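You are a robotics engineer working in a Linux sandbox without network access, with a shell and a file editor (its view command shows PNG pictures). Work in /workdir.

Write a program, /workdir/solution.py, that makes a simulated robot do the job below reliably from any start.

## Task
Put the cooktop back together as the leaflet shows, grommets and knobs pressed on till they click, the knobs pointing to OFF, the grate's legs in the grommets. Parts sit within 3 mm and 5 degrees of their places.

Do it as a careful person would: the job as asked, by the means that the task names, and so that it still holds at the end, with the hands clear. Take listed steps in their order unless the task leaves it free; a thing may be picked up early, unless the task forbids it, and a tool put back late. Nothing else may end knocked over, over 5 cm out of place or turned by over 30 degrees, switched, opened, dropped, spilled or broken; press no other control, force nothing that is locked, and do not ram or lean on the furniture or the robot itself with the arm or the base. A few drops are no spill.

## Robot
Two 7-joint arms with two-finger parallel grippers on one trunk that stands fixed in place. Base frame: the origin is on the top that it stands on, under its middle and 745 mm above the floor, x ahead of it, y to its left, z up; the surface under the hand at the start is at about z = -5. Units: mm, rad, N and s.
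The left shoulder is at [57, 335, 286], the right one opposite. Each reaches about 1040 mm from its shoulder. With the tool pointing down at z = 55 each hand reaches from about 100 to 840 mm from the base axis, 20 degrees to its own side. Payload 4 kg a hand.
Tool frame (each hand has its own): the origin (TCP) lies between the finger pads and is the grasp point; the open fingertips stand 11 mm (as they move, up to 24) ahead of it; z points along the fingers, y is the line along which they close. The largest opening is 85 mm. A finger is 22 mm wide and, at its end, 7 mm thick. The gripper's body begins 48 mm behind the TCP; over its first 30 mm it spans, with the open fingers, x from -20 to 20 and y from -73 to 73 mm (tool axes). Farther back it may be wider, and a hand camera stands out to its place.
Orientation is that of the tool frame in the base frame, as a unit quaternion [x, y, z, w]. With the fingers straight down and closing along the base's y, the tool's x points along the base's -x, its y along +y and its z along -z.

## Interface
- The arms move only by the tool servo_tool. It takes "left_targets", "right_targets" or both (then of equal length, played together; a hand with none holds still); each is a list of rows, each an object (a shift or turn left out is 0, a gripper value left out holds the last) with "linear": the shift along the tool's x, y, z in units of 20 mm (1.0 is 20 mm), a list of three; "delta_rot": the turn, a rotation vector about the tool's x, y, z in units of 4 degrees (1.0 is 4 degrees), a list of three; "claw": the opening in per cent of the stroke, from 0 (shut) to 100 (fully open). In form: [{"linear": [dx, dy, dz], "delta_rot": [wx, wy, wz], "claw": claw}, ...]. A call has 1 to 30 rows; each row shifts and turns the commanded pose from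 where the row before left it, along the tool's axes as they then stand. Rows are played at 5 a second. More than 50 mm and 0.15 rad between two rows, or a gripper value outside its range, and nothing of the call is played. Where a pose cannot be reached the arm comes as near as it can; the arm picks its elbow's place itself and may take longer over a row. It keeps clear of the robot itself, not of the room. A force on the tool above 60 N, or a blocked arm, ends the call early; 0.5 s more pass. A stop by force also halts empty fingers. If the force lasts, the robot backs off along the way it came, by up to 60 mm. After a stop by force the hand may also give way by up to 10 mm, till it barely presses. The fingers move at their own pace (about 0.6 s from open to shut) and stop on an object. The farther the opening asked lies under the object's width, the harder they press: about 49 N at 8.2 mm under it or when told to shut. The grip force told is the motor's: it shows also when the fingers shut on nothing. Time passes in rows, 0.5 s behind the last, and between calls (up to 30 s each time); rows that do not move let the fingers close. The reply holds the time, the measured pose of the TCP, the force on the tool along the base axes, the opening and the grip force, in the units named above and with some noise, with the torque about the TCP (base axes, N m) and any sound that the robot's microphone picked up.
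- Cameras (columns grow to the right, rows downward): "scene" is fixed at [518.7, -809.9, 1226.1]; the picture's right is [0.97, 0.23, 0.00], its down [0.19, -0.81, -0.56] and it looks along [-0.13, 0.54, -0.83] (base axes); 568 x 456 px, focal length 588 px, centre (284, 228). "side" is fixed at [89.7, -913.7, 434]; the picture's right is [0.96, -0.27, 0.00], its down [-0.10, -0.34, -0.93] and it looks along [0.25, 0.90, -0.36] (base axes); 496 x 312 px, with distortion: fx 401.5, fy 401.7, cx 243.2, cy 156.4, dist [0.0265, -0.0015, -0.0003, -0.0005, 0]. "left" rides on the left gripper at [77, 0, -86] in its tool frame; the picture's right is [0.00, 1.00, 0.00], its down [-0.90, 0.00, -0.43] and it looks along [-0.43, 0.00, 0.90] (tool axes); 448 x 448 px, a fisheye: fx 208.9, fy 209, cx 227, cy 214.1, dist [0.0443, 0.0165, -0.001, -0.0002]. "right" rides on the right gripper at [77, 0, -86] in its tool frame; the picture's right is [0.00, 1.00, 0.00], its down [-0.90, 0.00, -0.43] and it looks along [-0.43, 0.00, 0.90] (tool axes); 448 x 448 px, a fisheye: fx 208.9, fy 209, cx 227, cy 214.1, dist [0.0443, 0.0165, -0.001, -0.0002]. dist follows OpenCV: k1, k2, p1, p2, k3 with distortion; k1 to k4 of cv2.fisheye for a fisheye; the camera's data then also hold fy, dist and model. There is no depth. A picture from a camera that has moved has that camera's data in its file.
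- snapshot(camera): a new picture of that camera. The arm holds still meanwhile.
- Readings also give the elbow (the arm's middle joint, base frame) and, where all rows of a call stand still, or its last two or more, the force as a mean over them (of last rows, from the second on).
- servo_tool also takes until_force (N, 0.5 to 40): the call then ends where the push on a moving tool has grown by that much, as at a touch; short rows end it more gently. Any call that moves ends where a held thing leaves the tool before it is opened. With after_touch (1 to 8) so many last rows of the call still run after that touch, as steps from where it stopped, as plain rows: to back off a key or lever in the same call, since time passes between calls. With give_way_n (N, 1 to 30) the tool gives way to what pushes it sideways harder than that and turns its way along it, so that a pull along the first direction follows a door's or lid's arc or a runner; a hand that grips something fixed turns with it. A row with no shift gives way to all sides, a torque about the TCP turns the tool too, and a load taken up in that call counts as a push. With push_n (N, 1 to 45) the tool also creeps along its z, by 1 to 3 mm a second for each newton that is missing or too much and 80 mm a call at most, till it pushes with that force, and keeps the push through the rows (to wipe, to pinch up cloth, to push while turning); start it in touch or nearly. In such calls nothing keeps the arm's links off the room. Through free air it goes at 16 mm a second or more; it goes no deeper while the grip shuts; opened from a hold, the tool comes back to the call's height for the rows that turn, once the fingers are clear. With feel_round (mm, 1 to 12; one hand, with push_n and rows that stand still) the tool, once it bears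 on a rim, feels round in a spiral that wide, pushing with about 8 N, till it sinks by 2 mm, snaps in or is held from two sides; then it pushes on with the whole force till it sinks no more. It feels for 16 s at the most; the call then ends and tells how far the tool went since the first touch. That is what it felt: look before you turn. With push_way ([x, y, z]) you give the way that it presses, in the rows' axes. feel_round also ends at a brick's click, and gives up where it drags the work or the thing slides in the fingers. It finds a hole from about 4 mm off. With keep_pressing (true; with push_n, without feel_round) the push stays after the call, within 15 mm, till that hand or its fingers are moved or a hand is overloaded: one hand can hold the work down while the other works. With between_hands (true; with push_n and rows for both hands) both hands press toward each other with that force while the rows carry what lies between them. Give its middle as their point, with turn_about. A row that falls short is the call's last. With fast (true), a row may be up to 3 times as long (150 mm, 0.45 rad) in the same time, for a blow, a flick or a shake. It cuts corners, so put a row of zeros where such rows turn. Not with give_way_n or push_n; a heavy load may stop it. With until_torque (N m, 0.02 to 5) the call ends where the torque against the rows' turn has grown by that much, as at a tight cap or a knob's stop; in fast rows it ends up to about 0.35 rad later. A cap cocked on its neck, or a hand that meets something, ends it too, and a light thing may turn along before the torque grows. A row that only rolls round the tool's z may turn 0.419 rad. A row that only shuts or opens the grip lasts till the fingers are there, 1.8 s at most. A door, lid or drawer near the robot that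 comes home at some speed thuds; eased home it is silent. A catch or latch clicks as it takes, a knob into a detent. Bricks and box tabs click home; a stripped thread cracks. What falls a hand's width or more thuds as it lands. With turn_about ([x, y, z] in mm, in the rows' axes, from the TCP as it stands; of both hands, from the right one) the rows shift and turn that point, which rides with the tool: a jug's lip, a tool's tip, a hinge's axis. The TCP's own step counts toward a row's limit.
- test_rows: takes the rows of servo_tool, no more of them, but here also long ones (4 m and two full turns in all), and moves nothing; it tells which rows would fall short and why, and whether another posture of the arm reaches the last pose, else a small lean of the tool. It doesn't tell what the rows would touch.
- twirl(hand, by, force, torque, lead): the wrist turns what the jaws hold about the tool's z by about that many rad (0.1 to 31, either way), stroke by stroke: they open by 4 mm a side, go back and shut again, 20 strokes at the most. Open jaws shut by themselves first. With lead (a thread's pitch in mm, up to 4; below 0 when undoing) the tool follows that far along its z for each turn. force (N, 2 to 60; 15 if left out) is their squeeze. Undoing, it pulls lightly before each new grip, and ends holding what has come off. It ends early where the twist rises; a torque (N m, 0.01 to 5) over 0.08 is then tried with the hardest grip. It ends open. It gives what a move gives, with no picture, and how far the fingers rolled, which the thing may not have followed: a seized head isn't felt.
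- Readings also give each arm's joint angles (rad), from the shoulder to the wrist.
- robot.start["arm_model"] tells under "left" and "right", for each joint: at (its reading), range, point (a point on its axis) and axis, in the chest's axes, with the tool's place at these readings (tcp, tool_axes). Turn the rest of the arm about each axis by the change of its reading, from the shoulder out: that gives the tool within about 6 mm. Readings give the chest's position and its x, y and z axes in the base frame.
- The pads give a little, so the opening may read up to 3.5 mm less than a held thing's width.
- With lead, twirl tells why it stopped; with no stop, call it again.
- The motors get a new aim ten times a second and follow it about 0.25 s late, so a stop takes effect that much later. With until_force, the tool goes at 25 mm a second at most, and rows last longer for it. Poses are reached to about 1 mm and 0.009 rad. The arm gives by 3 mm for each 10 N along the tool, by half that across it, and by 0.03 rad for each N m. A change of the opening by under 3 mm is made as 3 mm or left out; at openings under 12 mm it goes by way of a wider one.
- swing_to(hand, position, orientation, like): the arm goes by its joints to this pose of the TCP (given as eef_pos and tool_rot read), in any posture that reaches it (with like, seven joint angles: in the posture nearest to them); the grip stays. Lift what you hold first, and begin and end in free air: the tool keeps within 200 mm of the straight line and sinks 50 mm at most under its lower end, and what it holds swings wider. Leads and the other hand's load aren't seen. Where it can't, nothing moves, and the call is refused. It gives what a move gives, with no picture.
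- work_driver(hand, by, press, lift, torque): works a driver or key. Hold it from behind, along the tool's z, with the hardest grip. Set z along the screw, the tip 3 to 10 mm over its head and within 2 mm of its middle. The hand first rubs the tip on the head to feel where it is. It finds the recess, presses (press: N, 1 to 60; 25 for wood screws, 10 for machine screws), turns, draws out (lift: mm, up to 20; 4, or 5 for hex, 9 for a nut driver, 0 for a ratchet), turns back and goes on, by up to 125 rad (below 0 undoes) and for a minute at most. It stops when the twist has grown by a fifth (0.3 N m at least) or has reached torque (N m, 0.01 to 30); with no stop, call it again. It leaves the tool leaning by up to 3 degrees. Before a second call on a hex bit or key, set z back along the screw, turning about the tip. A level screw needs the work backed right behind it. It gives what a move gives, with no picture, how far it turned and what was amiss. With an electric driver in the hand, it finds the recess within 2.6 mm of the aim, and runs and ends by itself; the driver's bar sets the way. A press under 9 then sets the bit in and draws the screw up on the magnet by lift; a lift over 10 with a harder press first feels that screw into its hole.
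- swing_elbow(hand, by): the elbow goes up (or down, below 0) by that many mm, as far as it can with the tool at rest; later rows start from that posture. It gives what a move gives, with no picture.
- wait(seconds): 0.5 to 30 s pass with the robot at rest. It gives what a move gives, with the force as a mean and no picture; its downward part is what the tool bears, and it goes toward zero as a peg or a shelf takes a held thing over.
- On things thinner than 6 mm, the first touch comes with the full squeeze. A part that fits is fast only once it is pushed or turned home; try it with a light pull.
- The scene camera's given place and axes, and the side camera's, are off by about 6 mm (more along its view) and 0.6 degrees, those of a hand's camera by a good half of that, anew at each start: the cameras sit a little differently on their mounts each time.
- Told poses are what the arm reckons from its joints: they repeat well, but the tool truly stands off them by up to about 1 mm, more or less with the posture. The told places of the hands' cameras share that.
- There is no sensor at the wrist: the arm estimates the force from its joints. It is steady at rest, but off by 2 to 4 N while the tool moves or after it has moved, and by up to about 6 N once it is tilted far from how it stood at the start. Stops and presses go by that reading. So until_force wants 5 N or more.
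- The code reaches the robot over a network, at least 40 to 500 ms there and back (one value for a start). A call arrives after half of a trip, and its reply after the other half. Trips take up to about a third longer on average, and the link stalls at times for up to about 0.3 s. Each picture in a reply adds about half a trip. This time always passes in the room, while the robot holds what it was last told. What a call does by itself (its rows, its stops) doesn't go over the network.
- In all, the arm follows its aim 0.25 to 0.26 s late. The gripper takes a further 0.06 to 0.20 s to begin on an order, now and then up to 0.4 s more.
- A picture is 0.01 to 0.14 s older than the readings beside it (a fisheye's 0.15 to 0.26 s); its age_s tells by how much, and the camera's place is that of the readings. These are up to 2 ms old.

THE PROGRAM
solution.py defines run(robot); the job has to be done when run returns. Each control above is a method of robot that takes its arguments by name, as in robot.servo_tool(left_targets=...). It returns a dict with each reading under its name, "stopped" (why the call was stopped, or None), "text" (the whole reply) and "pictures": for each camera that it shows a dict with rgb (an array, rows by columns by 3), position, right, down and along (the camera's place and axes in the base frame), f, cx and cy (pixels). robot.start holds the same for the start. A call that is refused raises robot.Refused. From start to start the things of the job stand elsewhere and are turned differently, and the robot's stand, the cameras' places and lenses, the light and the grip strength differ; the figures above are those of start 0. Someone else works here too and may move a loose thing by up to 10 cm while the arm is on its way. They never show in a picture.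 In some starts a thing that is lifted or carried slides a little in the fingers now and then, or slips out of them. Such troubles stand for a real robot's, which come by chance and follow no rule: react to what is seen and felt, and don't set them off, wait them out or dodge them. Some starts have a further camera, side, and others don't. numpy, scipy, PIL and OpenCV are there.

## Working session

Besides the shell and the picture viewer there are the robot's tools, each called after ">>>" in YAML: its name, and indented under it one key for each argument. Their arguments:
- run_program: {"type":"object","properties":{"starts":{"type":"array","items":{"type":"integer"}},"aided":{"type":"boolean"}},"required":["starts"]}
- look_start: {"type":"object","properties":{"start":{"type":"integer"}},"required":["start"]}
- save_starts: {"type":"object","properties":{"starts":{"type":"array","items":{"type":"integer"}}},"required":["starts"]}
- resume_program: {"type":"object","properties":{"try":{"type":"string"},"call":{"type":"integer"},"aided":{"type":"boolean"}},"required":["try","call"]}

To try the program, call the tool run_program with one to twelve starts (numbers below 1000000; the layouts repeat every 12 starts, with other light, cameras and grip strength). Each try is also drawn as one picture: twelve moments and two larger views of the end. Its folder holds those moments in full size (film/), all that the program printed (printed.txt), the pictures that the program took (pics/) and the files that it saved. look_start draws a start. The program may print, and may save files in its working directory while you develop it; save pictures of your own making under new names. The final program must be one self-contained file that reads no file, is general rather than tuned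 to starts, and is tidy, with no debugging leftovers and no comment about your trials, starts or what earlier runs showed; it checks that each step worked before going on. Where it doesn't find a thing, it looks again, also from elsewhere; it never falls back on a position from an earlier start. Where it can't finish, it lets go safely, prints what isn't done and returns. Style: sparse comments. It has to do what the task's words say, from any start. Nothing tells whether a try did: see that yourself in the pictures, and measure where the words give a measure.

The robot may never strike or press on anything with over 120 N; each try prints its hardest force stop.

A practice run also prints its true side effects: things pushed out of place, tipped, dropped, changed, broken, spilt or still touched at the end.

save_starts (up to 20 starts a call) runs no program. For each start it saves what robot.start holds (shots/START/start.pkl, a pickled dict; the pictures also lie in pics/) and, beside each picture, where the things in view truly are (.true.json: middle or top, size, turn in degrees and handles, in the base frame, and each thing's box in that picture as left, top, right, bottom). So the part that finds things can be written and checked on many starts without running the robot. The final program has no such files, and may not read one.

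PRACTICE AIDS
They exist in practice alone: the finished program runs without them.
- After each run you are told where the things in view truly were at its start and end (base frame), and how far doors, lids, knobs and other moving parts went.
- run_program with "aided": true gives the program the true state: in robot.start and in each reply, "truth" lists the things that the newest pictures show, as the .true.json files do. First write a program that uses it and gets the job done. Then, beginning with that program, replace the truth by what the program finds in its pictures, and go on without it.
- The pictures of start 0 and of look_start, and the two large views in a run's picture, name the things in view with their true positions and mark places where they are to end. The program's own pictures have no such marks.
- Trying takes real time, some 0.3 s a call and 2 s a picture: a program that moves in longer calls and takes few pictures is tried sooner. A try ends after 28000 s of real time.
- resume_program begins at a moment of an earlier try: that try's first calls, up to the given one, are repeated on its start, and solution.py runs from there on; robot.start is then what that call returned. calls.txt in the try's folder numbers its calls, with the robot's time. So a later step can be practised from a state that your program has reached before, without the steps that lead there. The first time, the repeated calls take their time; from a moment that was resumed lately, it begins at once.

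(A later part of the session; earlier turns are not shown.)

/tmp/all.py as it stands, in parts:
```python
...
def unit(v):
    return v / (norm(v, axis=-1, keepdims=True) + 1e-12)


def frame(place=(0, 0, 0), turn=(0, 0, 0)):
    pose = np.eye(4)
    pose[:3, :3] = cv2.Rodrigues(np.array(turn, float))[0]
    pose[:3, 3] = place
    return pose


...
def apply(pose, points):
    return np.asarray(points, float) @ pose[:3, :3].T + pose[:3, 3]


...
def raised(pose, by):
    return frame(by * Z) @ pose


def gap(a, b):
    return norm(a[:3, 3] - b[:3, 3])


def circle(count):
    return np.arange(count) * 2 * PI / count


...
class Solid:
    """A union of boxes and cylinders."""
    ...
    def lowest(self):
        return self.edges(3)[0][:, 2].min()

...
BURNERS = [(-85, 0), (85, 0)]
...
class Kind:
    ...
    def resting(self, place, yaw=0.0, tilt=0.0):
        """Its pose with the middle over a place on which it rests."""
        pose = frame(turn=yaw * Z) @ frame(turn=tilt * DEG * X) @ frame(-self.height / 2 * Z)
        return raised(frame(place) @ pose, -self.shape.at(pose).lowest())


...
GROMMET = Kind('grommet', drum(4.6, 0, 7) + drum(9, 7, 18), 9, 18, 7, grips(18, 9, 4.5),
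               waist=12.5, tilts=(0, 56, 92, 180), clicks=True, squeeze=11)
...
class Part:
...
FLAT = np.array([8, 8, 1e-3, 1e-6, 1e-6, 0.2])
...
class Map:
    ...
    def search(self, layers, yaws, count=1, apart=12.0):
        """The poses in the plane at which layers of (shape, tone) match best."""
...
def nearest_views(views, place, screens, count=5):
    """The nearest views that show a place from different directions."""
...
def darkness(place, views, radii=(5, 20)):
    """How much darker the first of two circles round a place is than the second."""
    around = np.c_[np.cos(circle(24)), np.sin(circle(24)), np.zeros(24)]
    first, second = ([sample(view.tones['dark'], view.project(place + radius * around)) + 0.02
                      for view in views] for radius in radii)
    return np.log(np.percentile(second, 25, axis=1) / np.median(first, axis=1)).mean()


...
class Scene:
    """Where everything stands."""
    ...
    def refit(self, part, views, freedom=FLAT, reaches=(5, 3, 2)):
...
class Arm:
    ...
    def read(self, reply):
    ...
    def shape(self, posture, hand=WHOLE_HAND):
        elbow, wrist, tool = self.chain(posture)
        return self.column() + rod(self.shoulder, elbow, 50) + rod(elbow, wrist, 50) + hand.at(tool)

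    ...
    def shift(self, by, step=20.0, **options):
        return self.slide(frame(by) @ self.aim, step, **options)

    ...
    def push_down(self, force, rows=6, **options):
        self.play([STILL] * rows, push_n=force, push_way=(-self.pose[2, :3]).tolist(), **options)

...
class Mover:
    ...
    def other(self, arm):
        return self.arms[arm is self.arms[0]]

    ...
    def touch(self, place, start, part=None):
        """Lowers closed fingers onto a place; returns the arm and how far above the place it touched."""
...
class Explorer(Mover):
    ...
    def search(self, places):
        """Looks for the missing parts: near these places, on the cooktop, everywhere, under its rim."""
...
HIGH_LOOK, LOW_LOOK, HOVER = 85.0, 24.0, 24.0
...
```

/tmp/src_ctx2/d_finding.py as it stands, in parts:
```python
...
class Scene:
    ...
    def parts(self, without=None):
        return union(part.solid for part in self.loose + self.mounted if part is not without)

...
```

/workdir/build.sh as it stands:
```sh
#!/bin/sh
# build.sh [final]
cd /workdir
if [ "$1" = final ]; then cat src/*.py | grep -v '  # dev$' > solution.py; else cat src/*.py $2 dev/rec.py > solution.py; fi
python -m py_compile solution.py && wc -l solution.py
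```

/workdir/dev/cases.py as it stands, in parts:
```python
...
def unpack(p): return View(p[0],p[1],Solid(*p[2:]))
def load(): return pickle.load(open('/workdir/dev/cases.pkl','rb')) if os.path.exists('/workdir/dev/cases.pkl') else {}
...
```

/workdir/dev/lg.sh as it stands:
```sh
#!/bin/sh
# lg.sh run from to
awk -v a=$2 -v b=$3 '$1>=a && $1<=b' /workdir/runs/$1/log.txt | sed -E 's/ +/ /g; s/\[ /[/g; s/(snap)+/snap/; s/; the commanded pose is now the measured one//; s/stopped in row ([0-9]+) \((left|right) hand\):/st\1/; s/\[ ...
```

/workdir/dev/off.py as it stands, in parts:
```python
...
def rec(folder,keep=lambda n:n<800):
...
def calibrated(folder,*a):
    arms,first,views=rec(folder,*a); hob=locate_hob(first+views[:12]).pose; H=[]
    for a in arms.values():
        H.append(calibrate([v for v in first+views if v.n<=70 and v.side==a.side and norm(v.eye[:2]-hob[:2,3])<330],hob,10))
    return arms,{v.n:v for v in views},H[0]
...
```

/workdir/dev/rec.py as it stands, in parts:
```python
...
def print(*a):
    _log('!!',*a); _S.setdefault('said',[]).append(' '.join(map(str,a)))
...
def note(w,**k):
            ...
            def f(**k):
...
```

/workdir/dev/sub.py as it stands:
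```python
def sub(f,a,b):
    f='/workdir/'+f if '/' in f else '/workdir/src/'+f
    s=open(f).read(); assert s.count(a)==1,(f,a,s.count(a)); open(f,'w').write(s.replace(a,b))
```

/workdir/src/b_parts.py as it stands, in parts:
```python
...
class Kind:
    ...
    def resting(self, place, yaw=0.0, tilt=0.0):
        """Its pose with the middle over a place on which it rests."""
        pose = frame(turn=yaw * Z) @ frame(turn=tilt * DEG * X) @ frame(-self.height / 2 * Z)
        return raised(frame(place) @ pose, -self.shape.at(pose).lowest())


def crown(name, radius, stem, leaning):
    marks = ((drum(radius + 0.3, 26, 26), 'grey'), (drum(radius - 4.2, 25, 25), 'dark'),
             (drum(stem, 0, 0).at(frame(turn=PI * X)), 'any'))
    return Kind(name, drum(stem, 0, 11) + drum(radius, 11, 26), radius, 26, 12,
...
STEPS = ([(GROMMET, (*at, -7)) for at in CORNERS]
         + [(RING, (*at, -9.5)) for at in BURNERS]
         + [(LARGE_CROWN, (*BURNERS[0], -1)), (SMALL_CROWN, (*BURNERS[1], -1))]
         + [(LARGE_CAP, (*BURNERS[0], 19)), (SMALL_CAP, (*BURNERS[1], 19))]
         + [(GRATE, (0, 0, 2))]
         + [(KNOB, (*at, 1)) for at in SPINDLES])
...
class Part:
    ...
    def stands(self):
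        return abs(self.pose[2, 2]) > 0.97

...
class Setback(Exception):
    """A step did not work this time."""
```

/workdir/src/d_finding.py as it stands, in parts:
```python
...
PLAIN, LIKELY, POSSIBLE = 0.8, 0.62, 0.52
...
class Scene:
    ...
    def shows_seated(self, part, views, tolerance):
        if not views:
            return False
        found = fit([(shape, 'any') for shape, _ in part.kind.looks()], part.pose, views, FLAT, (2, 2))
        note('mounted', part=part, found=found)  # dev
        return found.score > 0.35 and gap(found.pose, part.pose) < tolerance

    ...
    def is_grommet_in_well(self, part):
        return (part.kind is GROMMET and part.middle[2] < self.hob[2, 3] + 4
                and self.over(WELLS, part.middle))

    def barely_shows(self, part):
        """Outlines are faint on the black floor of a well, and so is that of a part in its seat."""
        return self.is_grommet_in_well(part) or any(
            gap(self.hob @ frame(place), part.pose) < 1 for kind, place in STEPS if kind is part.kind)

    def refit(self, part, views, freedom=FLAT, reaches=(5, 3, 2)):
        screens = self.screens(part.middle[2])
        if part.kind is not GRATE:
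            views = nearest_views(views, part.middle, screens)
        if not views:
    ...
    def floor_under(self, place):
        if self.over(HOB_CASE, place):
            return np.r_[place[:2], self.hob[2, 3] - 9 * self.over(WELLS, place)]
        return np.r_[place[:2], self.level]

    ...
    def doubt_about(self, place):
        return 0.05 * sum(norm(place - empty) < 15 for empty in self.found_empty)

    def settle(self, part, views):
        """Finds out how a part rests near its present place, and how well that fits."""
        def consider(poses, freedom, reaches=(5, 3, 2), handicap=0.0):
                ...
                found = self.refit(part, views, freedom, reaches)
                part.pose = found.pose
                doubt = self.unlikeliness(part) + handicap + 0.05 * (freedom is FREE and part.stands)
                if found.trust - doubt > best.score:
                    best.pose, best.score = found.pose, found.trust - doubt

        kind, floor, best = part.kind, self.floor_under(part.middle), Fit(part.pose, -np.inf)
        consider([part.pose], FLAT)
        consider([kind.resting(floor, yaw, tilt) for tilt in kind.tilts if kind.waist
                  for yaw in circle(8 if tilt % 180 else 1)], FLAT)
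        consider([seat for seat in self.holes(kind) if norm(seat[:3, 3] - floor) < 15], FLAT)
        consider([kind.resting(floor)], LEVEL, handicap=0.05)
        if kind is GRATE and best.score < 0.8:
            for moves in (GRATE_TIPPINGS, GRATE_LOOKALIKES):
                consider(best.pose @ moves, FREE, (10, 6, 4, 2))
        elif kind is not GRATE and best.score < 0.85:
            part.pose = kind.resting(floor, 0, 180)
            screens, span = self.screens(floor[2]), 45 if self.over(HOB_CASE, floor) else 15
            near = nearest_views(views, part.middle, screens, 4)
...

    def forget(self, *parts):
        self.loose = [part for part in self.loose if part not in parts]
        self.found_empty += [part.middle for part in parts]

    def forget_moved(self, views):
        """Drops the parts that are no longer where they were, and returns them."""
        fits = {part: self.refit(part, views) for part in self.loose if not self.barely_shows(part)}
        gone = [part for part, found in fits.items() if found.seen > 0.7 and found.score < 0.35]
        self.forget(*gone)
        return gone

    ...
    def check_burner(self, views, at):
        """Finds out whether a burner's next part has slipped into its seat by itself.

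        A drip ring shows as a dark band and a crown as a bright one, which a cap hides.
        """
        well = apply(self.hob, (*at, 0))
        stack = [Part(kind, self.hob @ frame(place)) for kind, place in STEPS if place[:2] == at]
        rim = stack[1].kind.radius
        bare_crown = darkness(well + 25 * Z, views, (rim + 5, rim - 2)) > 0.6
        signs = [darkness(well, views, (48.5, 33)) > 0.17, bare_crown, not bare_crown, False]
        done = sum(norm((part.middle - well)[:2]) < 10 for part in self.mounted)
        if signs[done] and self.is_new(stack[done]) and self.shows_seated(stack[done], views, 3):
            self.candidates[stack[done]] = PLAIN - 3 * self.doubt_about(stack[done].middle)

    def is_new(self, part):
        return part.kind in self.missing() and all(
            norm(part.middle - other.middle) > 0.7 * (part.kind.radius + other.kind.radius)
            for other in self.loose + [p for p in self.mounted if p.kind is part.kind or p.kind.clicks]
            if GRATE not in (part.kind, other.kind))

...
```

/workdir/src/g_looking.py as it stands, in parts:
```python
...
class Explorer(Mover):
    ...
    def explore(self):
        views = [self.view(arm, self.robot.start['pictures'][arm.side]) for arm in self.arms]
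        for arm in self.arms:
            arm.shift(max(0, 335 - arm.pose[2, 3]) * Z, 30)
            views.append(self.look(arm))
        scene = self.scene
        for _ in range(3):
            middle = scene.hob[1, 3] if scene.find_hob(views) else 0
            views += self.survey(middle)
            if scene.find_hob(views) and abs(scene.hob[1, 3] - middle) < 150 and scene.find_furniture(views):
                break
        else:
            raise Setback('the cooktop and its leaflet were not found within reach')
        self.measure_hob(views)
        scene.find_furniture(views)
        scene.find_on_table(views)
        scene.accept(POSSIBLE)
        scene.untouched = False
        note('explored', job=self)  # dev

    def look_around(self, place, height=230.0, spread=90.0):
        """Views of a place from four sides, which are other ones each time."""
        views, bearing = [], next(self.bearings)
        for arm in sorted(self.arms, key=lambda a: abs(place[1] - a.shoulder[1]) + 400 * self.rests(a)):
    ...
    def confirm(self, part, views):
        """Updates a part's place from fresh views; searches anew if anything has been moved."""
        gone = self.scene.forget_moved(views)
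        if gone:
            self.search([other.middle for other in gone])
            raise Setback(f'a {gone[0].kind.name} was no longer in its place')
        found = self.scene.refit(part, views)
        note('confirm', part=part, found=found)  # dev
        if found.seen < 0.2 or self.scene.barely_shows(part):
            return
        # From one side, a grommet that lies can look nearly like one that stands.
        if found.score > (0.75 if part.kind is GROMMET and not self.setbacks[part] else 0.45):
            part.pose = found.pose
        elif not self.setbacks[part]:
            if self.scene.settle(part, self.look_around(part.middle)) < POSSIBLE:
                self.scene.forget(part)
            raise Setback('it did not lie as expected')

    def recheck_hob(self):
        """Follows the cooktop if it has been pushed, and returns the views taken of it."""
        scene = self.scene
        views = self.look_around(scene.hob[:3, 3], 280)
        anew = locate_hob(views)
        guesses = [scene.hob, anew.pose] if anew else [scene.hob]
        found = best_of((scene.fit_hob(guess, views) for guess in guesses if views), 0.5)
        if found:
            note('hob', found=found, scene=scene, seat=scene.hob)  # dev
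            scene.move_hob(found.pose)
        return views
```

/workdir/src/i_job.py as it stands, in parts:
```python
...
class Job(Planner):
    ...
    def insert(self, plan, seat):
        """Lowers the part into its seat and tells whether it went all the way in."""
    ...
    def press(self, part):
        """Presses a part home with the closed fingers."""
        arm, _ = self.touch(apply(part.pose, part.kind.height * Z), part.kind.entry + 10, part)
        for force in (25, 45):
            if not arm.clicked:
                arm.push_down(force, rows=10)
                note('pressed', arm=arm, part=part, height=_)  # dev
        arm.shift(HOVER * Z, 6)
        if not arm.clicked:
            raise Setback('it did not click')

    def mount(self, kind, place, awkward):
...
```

```bash
cd /workdir && dev/lg.sh 034_start101 115 258 170 | grep -v 'candidate.*[0-9] $'; dev/lg.sh 034_start95 140 170 170 | grep -v candidate; cd dev; python - <<'EOF'
from cases import *
c=[v for k,v in load().items() if k[1]==233][0];vs=[unpack(p) for p in c['views']];hob=c['hob'];print(c['done'],[(t['name'],t['centre']) for t in c['truth'] if t['name'] in('drip ring','cooktop')],apply(hob,(0,-25,0)))
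for at in BURNERS:
    w=apply(hob,(*at,0));V=nearest_views(vs,w,Solid());print(w,len(V),darkness(w,V,(48.5,33)),[(unit(v.eye-w)[2].round(2),darkness(w,[v],(48.5,33)).round(2)) for v in V])
EOF
```

```text
 115 249 candidate grommet [416.2 156.9 48. ] tilt 37 0.82 TAKEN
 115 249 !! Setback with the grommet: it slipped out of the fingers.
 115 249 ===== grommet [416.2 156.9 48. ] left yaw -124 lean 37 -> yaw -79 lean 0 open 34 cost 1.6 
 119 260 confirm fit 0.98/1.00 [0.6 -0.2 0. ] [-0. 0. -1.5] true[0.2 0.3 0. ] tilt 37/37
 122 265 confirm fit 0.93/1.00 [-0.3 -0.2 0. ] [0. -0. 3.5] true[0.5 0.5 0. ] tilt 37/37
 125 272 gripped w 18.1 g 41.3 F[-0.8 -1.5 -0.3] true[0.5 0.2 0.9] tilt 37/37
 129 276 held w 18.1 g 41.7 F[-0.4 -0.1 -1. ] true[0.3 0.3 0.6] tilt 37/37
 132 282 held w 18.1 g 42.1 F[-1.6 0.5 -0.9] true[0. 0.7 1.1] tilt 1/0
 132 282 hob 0.98/0.31 [-0.08, -0.89, 0.0] 0.21
 139 292 touch w 18.1 g 42.1 F[-0.8 -1.6 0.9] st10 h 2.4 true[-0.1 0.5 1.2] tilt 1/0
 144 299 mounted fit 0.97/1.00 [-0.3 -1.6 -0. ] [-0. -0. 0.7] true[0.2 -0.9 1.2] tilt 0/0
 148 310 pressed w 0.0 g 32.3 F[-7. 3.7 24.8] h 1.4 true[0.2 -0.9 1.2] tilt 0/0
 149 312 pressed w 0.0 g 32.1 F[-11.4 5.8 45.9] snap h 1.4 true[0.2 -0.9 0.2] tilt 0/0
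 150 314 ===== grommet [469.9 93.3 4.8] left yaw -150 lean -0 -> yaw -109 lean 0 open 34 cost 0.9 
 155 323 confirm fit 0.89/1.00 [-0.6 -0.3 0. ]  true[0.8 -0. 0.2] tilt 0/0
 170 347 candidate grommet [454.2 144.2 4.4] tilt 50 0.73 TAKEN
 170 347 recover w 34.0 g 0.0 F[-2.1 -1. -1.6] snap place=[472.2 13.4 197.4]
 171 377 !! Setback with the grommet: a grommet was no longer in its place.
 171 377 ===== grommet [283.5 282.8 4.8] left yaw 105 lean -15 -> yaw -154 lean -15 open 34 cost 1.2 
 176 387 confirm fit 0.87/1.00 [0.3 -0.4 0. ]  true[1.2 -1.4 0.2] tilt 94/0
 179 393 confirm fit 0.83/1.00 [0.1 -0.7 -0. ]  true[1.1 -0.8 0.2] tilt 94/0
 182 399 gripped w 13.5 g 11.8 F[0.3 -0.8 -0.1] snap true[-1.6 -0.2 0.3] tilt 93/0
 186 404 held w 13.5 g 13.5 F[-0.6 -0.7 -1.2] snap true[-1.2 0.2 0.1] tilt 92/0
 191 415 held w 13.5 g 12.6 F[-0.4 1.3 -0.5] true[-1.3 0.4 0.3] tilt 93/0
 191 415 hob 0.94/0.46 [-0.84, -0.31, 0.1] 0.04
 198 426 touch w 13.5 g 12.4 F[-1.6 -0.6 1. ] st11 h 5.9 true[-1. 0.8 0. ] tilt 90/0
 199 444 felt w 13.5 g 13.5 F[6.2 6. 7.2] h 4.1 true[-1.3 0.4 -0.8] tilt 74/1
 204 450 mounted fit 0.72/1.00 [-2.1 -1.8 -0. ] [0. 0. 0.7] true[0.6 -0.5 5.2] tilt 70/0
 216 469 hob 0.92/0.97 [0.2, -0.04, -0.1] 0.02
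 216 469 mounted fit 0.64/1.00 [-0.5 -2.4 -0. ] [-0. 0. 0.4] true[0.3 -0.5 5.3] tilt 70/0
 220 480 pressed w 0.0 g 33.6 F[-5. 3.1 25.5] h 7.2 true[0.3 -0.5 6.3] tilt 76/0
 221 483 pressed w 0.0 g 33.6 F[-8.5 9. 45.5] h 7.2 true[1.3 -0.5 5.3] tilt 77/0
 222 485 !! Setback with the grommet: it did not click.
 222 485 ===== grommet [397.7 -150.5 42.7] left yaw -94 lean 0 -> yaw -94 lean 0 open 34 cost 0.6 
 226 491 confirm fit 0.44/1.00 [0.3 -0.3 -0. ]  true[1. 0.8 5.3] tilt 76/0
 229 497 confirm fit 0.38/1.00 [-0.1 -1.6 -0. ]  true[1.4 2.1 5.3] tilt 76/0
 232 504 gripped w 14.9 g 22.6 F[-1.2 -0.3 1.3] true[0.6 1.7 -5.2] tilt 81/0
 236 509 held w 14.9 g 22.5 F[-0.7 -0.5 -0.9] true[0.5 1.4 -6.1] tilt 81/0
 239 512 held w 14.9 g 22.9 F[-1.3 -0.6 0.6] true[0.6 1.5 -5.7] tilt 82/0
 239 512 hob 0.98/0.47 [-0.23, -0.73, -0.03] 0.10
 246 524 touch w 14.9 g 22.8 F[-0.2 0.3 0.9] st12 h 0.4 true[-0.3 2.3 -6. ] tilt 82/0
 251 530 mounted fit 0.39/1.00 [-0.3 0.1 -0. ]  true[1.3 0.5 5.3] tilt 76/0
 255 540 pressed w 0.0 g 33.6 F[-5.9 4.3 25.4] h 6.9 true[1.3 -0.5 6.3] tilt 83/0
 256 543 pressed w 0.0 g 31.9 F[-9.6 9.8 44.1] h 6.9 true[2.3 -0.5 6.3] tilt 85/0
 257 544 !! Setback with the grommet: it did not click.
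 257 544 ===== grommet [397.7 -150.5 42.7] left yaw -94 lean 0 -> yaw -94 lean 0 open 34 cost 0.6 
 140 312 ===== grommet [221.7 362.1 0.3] left yaw -30 lean 30 -> yaw -87 lean 30 open 34 cost 1.8 
 145 320 confirm fit 0.92/1.00 [0.3 0.4 0. ]  true[-0. 0.6 -0.3] tilt 0/0
 148 326 confirm fit 0.91/1.00  [0. 0. 0.] true[0. 0.6 -0.3] tilt 0/0
 151 334 gripped w 13.5 g 15.6 F[1.7 1.6 -0.7] snap true[0.4 -0.4 1. ] tilt 0/0
 155 339 held w 13.5 g 15.3 F[1. 1.1 -2.2] snap true[0.1 0.1 0.1] tilt 0/0
 158 343 held w 13.5 g 15.2 F[-0.9 1.7 -1.1] true[0.1 -0.2 0.2] tilt 1/0
 158 343 hob 0.94/0.14 [0.41, 0.09, 0.01] 0.05
 160 348 >> servo_tool None st11 the force on the tool passed its limit at 60 N (the readings are from after the stop)
 160 348 touch w 17.5 g 31.3 F[-0.7 2.1 -0.4] st11 h 3.8 true[0.5 -0.1 0.4] tilt 2/0
 161 366 felt w 16.8 g 28.8 F[-1.3 14.5 5.6] h 4.0 true[0.8 0. 0.9] tilt 5/3
 166 373 mounted fit 0.98/1.00 [-0.3 0.3 -0. ] [-0. -0. 0.3] true[-0.1 0.4 1.7] tilt 0/0
 170 385 pressed w 0.0 g 33.8 F[-2.2 1.7 24.4] snap h 1.4 true[-0.1 0.4 -0.3] tilt 0/0
4 [('cooktop', [306.0, 27.0, 20.0]), ('drip ring', [332.0, 15.0, 46.0]), ('drip ring', [406.0, -376.0, 1.0])] [306.5   27.61  36.6 ]
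[326.24 113.98  36.6 ] 3 0.19703032 [(np.float64(0.95), np.float32(0.21)), (np.float64(0.93), np.float32(0.21)), (np.float64(0.82), np.float32(0.17))]
[336.66 -55.7   36.6 ] 3 0.10078778 [(np.float64(0.91), np.float32(0.1)), (np.float64(0.89), np.float32(0.07)), (np.float64(0.73), np.float32(0.13))]
```

```bash
cd /workdir/dev && cat > t16.py <<'EOF'
from off import *
import re
def one(r):
    L=[];kind=None
    for l in open(f'/workdir/runs/{r}/log.txt'):
        m=re.search(r'===== ([a-z ]+) \[(.*?)\]',l)
        if m: kind=m[1];mid=np.array(m[2].split(),float);k=0
        m=re.search(r'confirm fit ([\d.]+)/([\d.]+).*true\[(.*?)\] tilt (\d+)/(\d+)',l)
        if m and kind=='grommet':
            if m[5]=='0' and mid[2]<13 and float(m[2])>.5: L.append((int(l.split()[0]),k,mid,int(m[4])))
            k+=1
    if not L: return []
    ns={l[0] for l in L};arms,V,hob=calibrated(r,lambda n:n<=70 or n in ns);sc=Scene(Solid());sc.hob=hob;out=[]
    for n,k,mid,t in L:
        fl=np.r_[mid[:2],sc.level]
        out.append([k,t]+[max(sc.refit(Part(GROMMET,GROMMET.resting(fl,y,tilt)),[V[n]]).score for y in circle(8 if tilt%180 else 1)) for tilt in GROMMET.tilts])
    return out
if __name__=='__main__':
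    from multiprocessing import Pool
    R=[f.split('/')[-1] for f in sorted(glob.glob('/workdir/runs/02[3-6]*')+glob.glob('/workdir/runs/03*')) if glob.glob(f+'/rec.pkl')]
    A=np.array(sum(Pool(2).map(one,R,1),[]))
    print(A[A[:,1]>20])
    for k in 0,1: B=A[(A[:,1]<20)&(A[:,0]==k)];print(len(B));print(np.percentile(B[:,3:]-B[:,2:3],[0,50,75,90,95,100],axis=0).T)
EOF
time python t16.py 2>&1 | tail -40
```

```text
[[ 0.   94.    0.7   0.76  0.91  0.64]
 [ 1.   94.    0.6   0.7   0.92  0.52]
 [ 0.   94.    0.87  0.86  0.94  0.76]
 [ 1.   94.    0.83  0.68  0.88  0.7 ]]
163
[[-0.41 -0.02 -0.01  0.    0.02  0.19]
 [-0.48 -0.27 -0.22 -0.18 -0.14  0.01]
 [-0.36 -0.16 -0.13 -0.1  -0.08  0.01]]
151
[[-0.43 -0.19 -0.15 -0.07 -0.05  0.08]
 [-0.54 -0.27 -0.23 -0.18 -0.15  0.  ]
 [-0.55 -0.33 -0.26 -0.2  -0.15 -0.06]]
real	0m42.199s
user	1m20.243s
sys	0m2.024s
```

```bash
cd /workdir && cat > /tmp/e4.py <<'EOF'
import sys; sys.path.insert(0,'/workdir/dev')
from sub import sub
sub('d_finding.py','''        consider([kind.resting(floor, yaw, tilt) for tilt in kind.tilts if kind.waist
                  for yaw in circle(8 if tilt % 180 else 1)], FLAT)
''','''        consider(kind.ways_to_rest(floor), FLAT)
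''')
sub('b_parts.py','''        return raised(frame(place) @ pose, -self.shape.at(pose).lowest())
''','''        return raised(frame(place) @ pose, -self.shape.at(pose).lowest())

    def ways_to_rest(self, place):
        return [self.resting(place, yaw, tilt) for tilt in self.tilts if self.waist
                for yaw in circle(8 if tilt % 180 else 1)]
''')
sub('d_finding.py','''    def forget(self, *parts):''','''    def may_lie_otherwise(self, part, views, score):
        """From one side, a grommet that lies can look nearly like one that stands."""
        return part.kind is GROMMET and any(
            self.refit(Part(GROMMET, pose), views).score > score + 0.03
            for pose in GROMMET.ways_to_rest(self.floor_under(part.middle)))

    def forget(self, *parts):''')
s=open('/workdir/src/g_looking.py').read()
a=s.index('        gone = self.scene.forget_moved(views)\n        if gone'); b=s.index('    def recheck_hob')
s=s[:a]+'''        scene = self.scene
        gone = scene.forget_moved(views)
        if gone:
            self.search([other.middle for other in gone])
            raise Setback(f'a {gone[0].kind.name} was no longer in its place')
        found = scene.refit(part, views)
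        note('confirm', part=part, found=found)  # dev
        if found.seen < 0.2 or scene.barely_shows(part):
            return
        fits = found.score > 0.45
        if not self.setbacks[part] and (not fits or scene.may_lie_otherwise(part, views, found.score)):
            if scene.settle(part, views + self.look_around(part.middle)) < POSSIBLE:
                scene.forget(part)
            raise Setback('it did not lie as expected')
        if fits:
            part.pose = found.pose

'''+s[b:]
open('/workdir/src/g_looking.py','w').write(s)
sub('d_finding.py','''        return self.is_grommet_in_well(part) or any(
            gap(self.hob @ frame(place), part.pose) < 1 for kind, place in STEPS if kind is part.kind)
''','''        return self.is_grommet_in_well(part) or any(
            seated.kind is part.kind and gap(seated.pose, part.pose) < 1
            for at in BURNERS for seated in self.burner_parts(at))

    def burner_parts(self, at):
        return [Part(kind, self.hob @ frame(place)) for kind, place in STEPS if place[:2] == at]
''')
sub('d_finding.py','and so is that of a part in its seat.','and so are those of a burner\'s parts.')
s=open('/workdir/src/d_finding.py').read()
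a=s.index('        well = apply(self.hob, (*at, 0))\n        stack'); b=s.index('    def is_new')
s=s[:a]+'''        well, stack = apply(self.hob, (*at, 0)), self.burner_parts(at)
        band, rim = darkness(well, views, (48.5, 33)), stack[1].kind.radius
        bare_crown = darkness(well + 25 * Z, views, (rim + 5, rim - 2)) > 0.6
        scores = [(band > 0.17) * min(0.5 + band, PLAIN), bare_crown * PLAIN, (not bare_crown) * PLAIN, 0]
        done = sum(norm((part.middle - well)[:2]) < 10 for part in self.mounted)
        if scores[done] and self.is_new(stack[done]) and self.shows_seated(stack[done], views, 3):
            self.candidates[stack[done]] = scores[done] - 3 * self.doubt_about(stack[done].middle)

'''+s[b:]
open('/workdir/src/d_finding.py','w').write(s)
sub('i_job.py','''        arm, _ = self.touch(apply(part.pose, part.kind.height * Z), part.kind.entry + 10, part)
        for force in (25, 45):
            if not arm.clicked:
                arm.push_down(force, rows=10)
                note('pressed', arm=arm, part=part, height=_)  # dev
        arm.shift(HOVER * Z, 6)
        if not arm.clicked:
            raise Setback('it did not click')
''','''        kind = part.kind
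        arm, height = self.touch(apply(part.pose, kind.height * Z), kind.entry + 10, part)
        for force in (25, 45):
            if height < kind.entry - 1 and not arm.clicked:
                arm.push_down(force, rows=10)
                note('pressed', arm=arm, part=part, height=height)  # dev
        arm.shift(HOVER * Z, 6)
        if not arm.clicked:
            self.scene.loose.remove(part)
            self.search([part.middle])
            raise Setback('it did not click')
''')
EOF
python /tmp/e4.py && ./build.sh && grep -h " pressed " runs/0[23]*/log.txt | grep snap | grep -o ' h [0-9.-]*' | awk '{printf "%d\n",$2}' | sort -n | uniq -c | tr '\n' ';'; grep -l "did not click" runs/*/log.txt runs/*/printed.txt
```

```text
1874 solution.py
     60 0;    225 1;      3 2;runs/023_start56/log.txt
runs/025_start76/log.txt
runs/034_start101/log.txt
```

```bash
cd /workdir && python - <<'EOF'
import sys; sys.path.insert(0,'/workdir/dev')
from sub import sub
sub('i_job.py','height < kind.entry - 1 and','height < kind.entry - 2 and')
EOF
./build.sh final && awk 'length>105' solution.py | wc -l && python - <<'EOF'
import ast,re
s=open('/workdir/solution.py').read();t=ast.parse(s)
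names=set()
for n in ast.walk(t):
    if isinstance(n,(ast.FunctionDef,ast.ClassDef)): names.add(n.name)
    if isinstance(n,ast.Name) and isinstance(n.ctx,ast.Store): names.add(n.id)
    if isinstance(n,ast.Attribute) and isinstance(n.ctx,ast.Store): names.add(n.attr)
    if isinstance(n,ast.alias): names.add(n.asname or n.name)
print([n for n in names if len(re.findall(r'\b'+n+r'\b',s))<2])
EOF
./build.sh
```

```text
1774 solution.py
6
['__add__', 'run']
1874 solution.py
```

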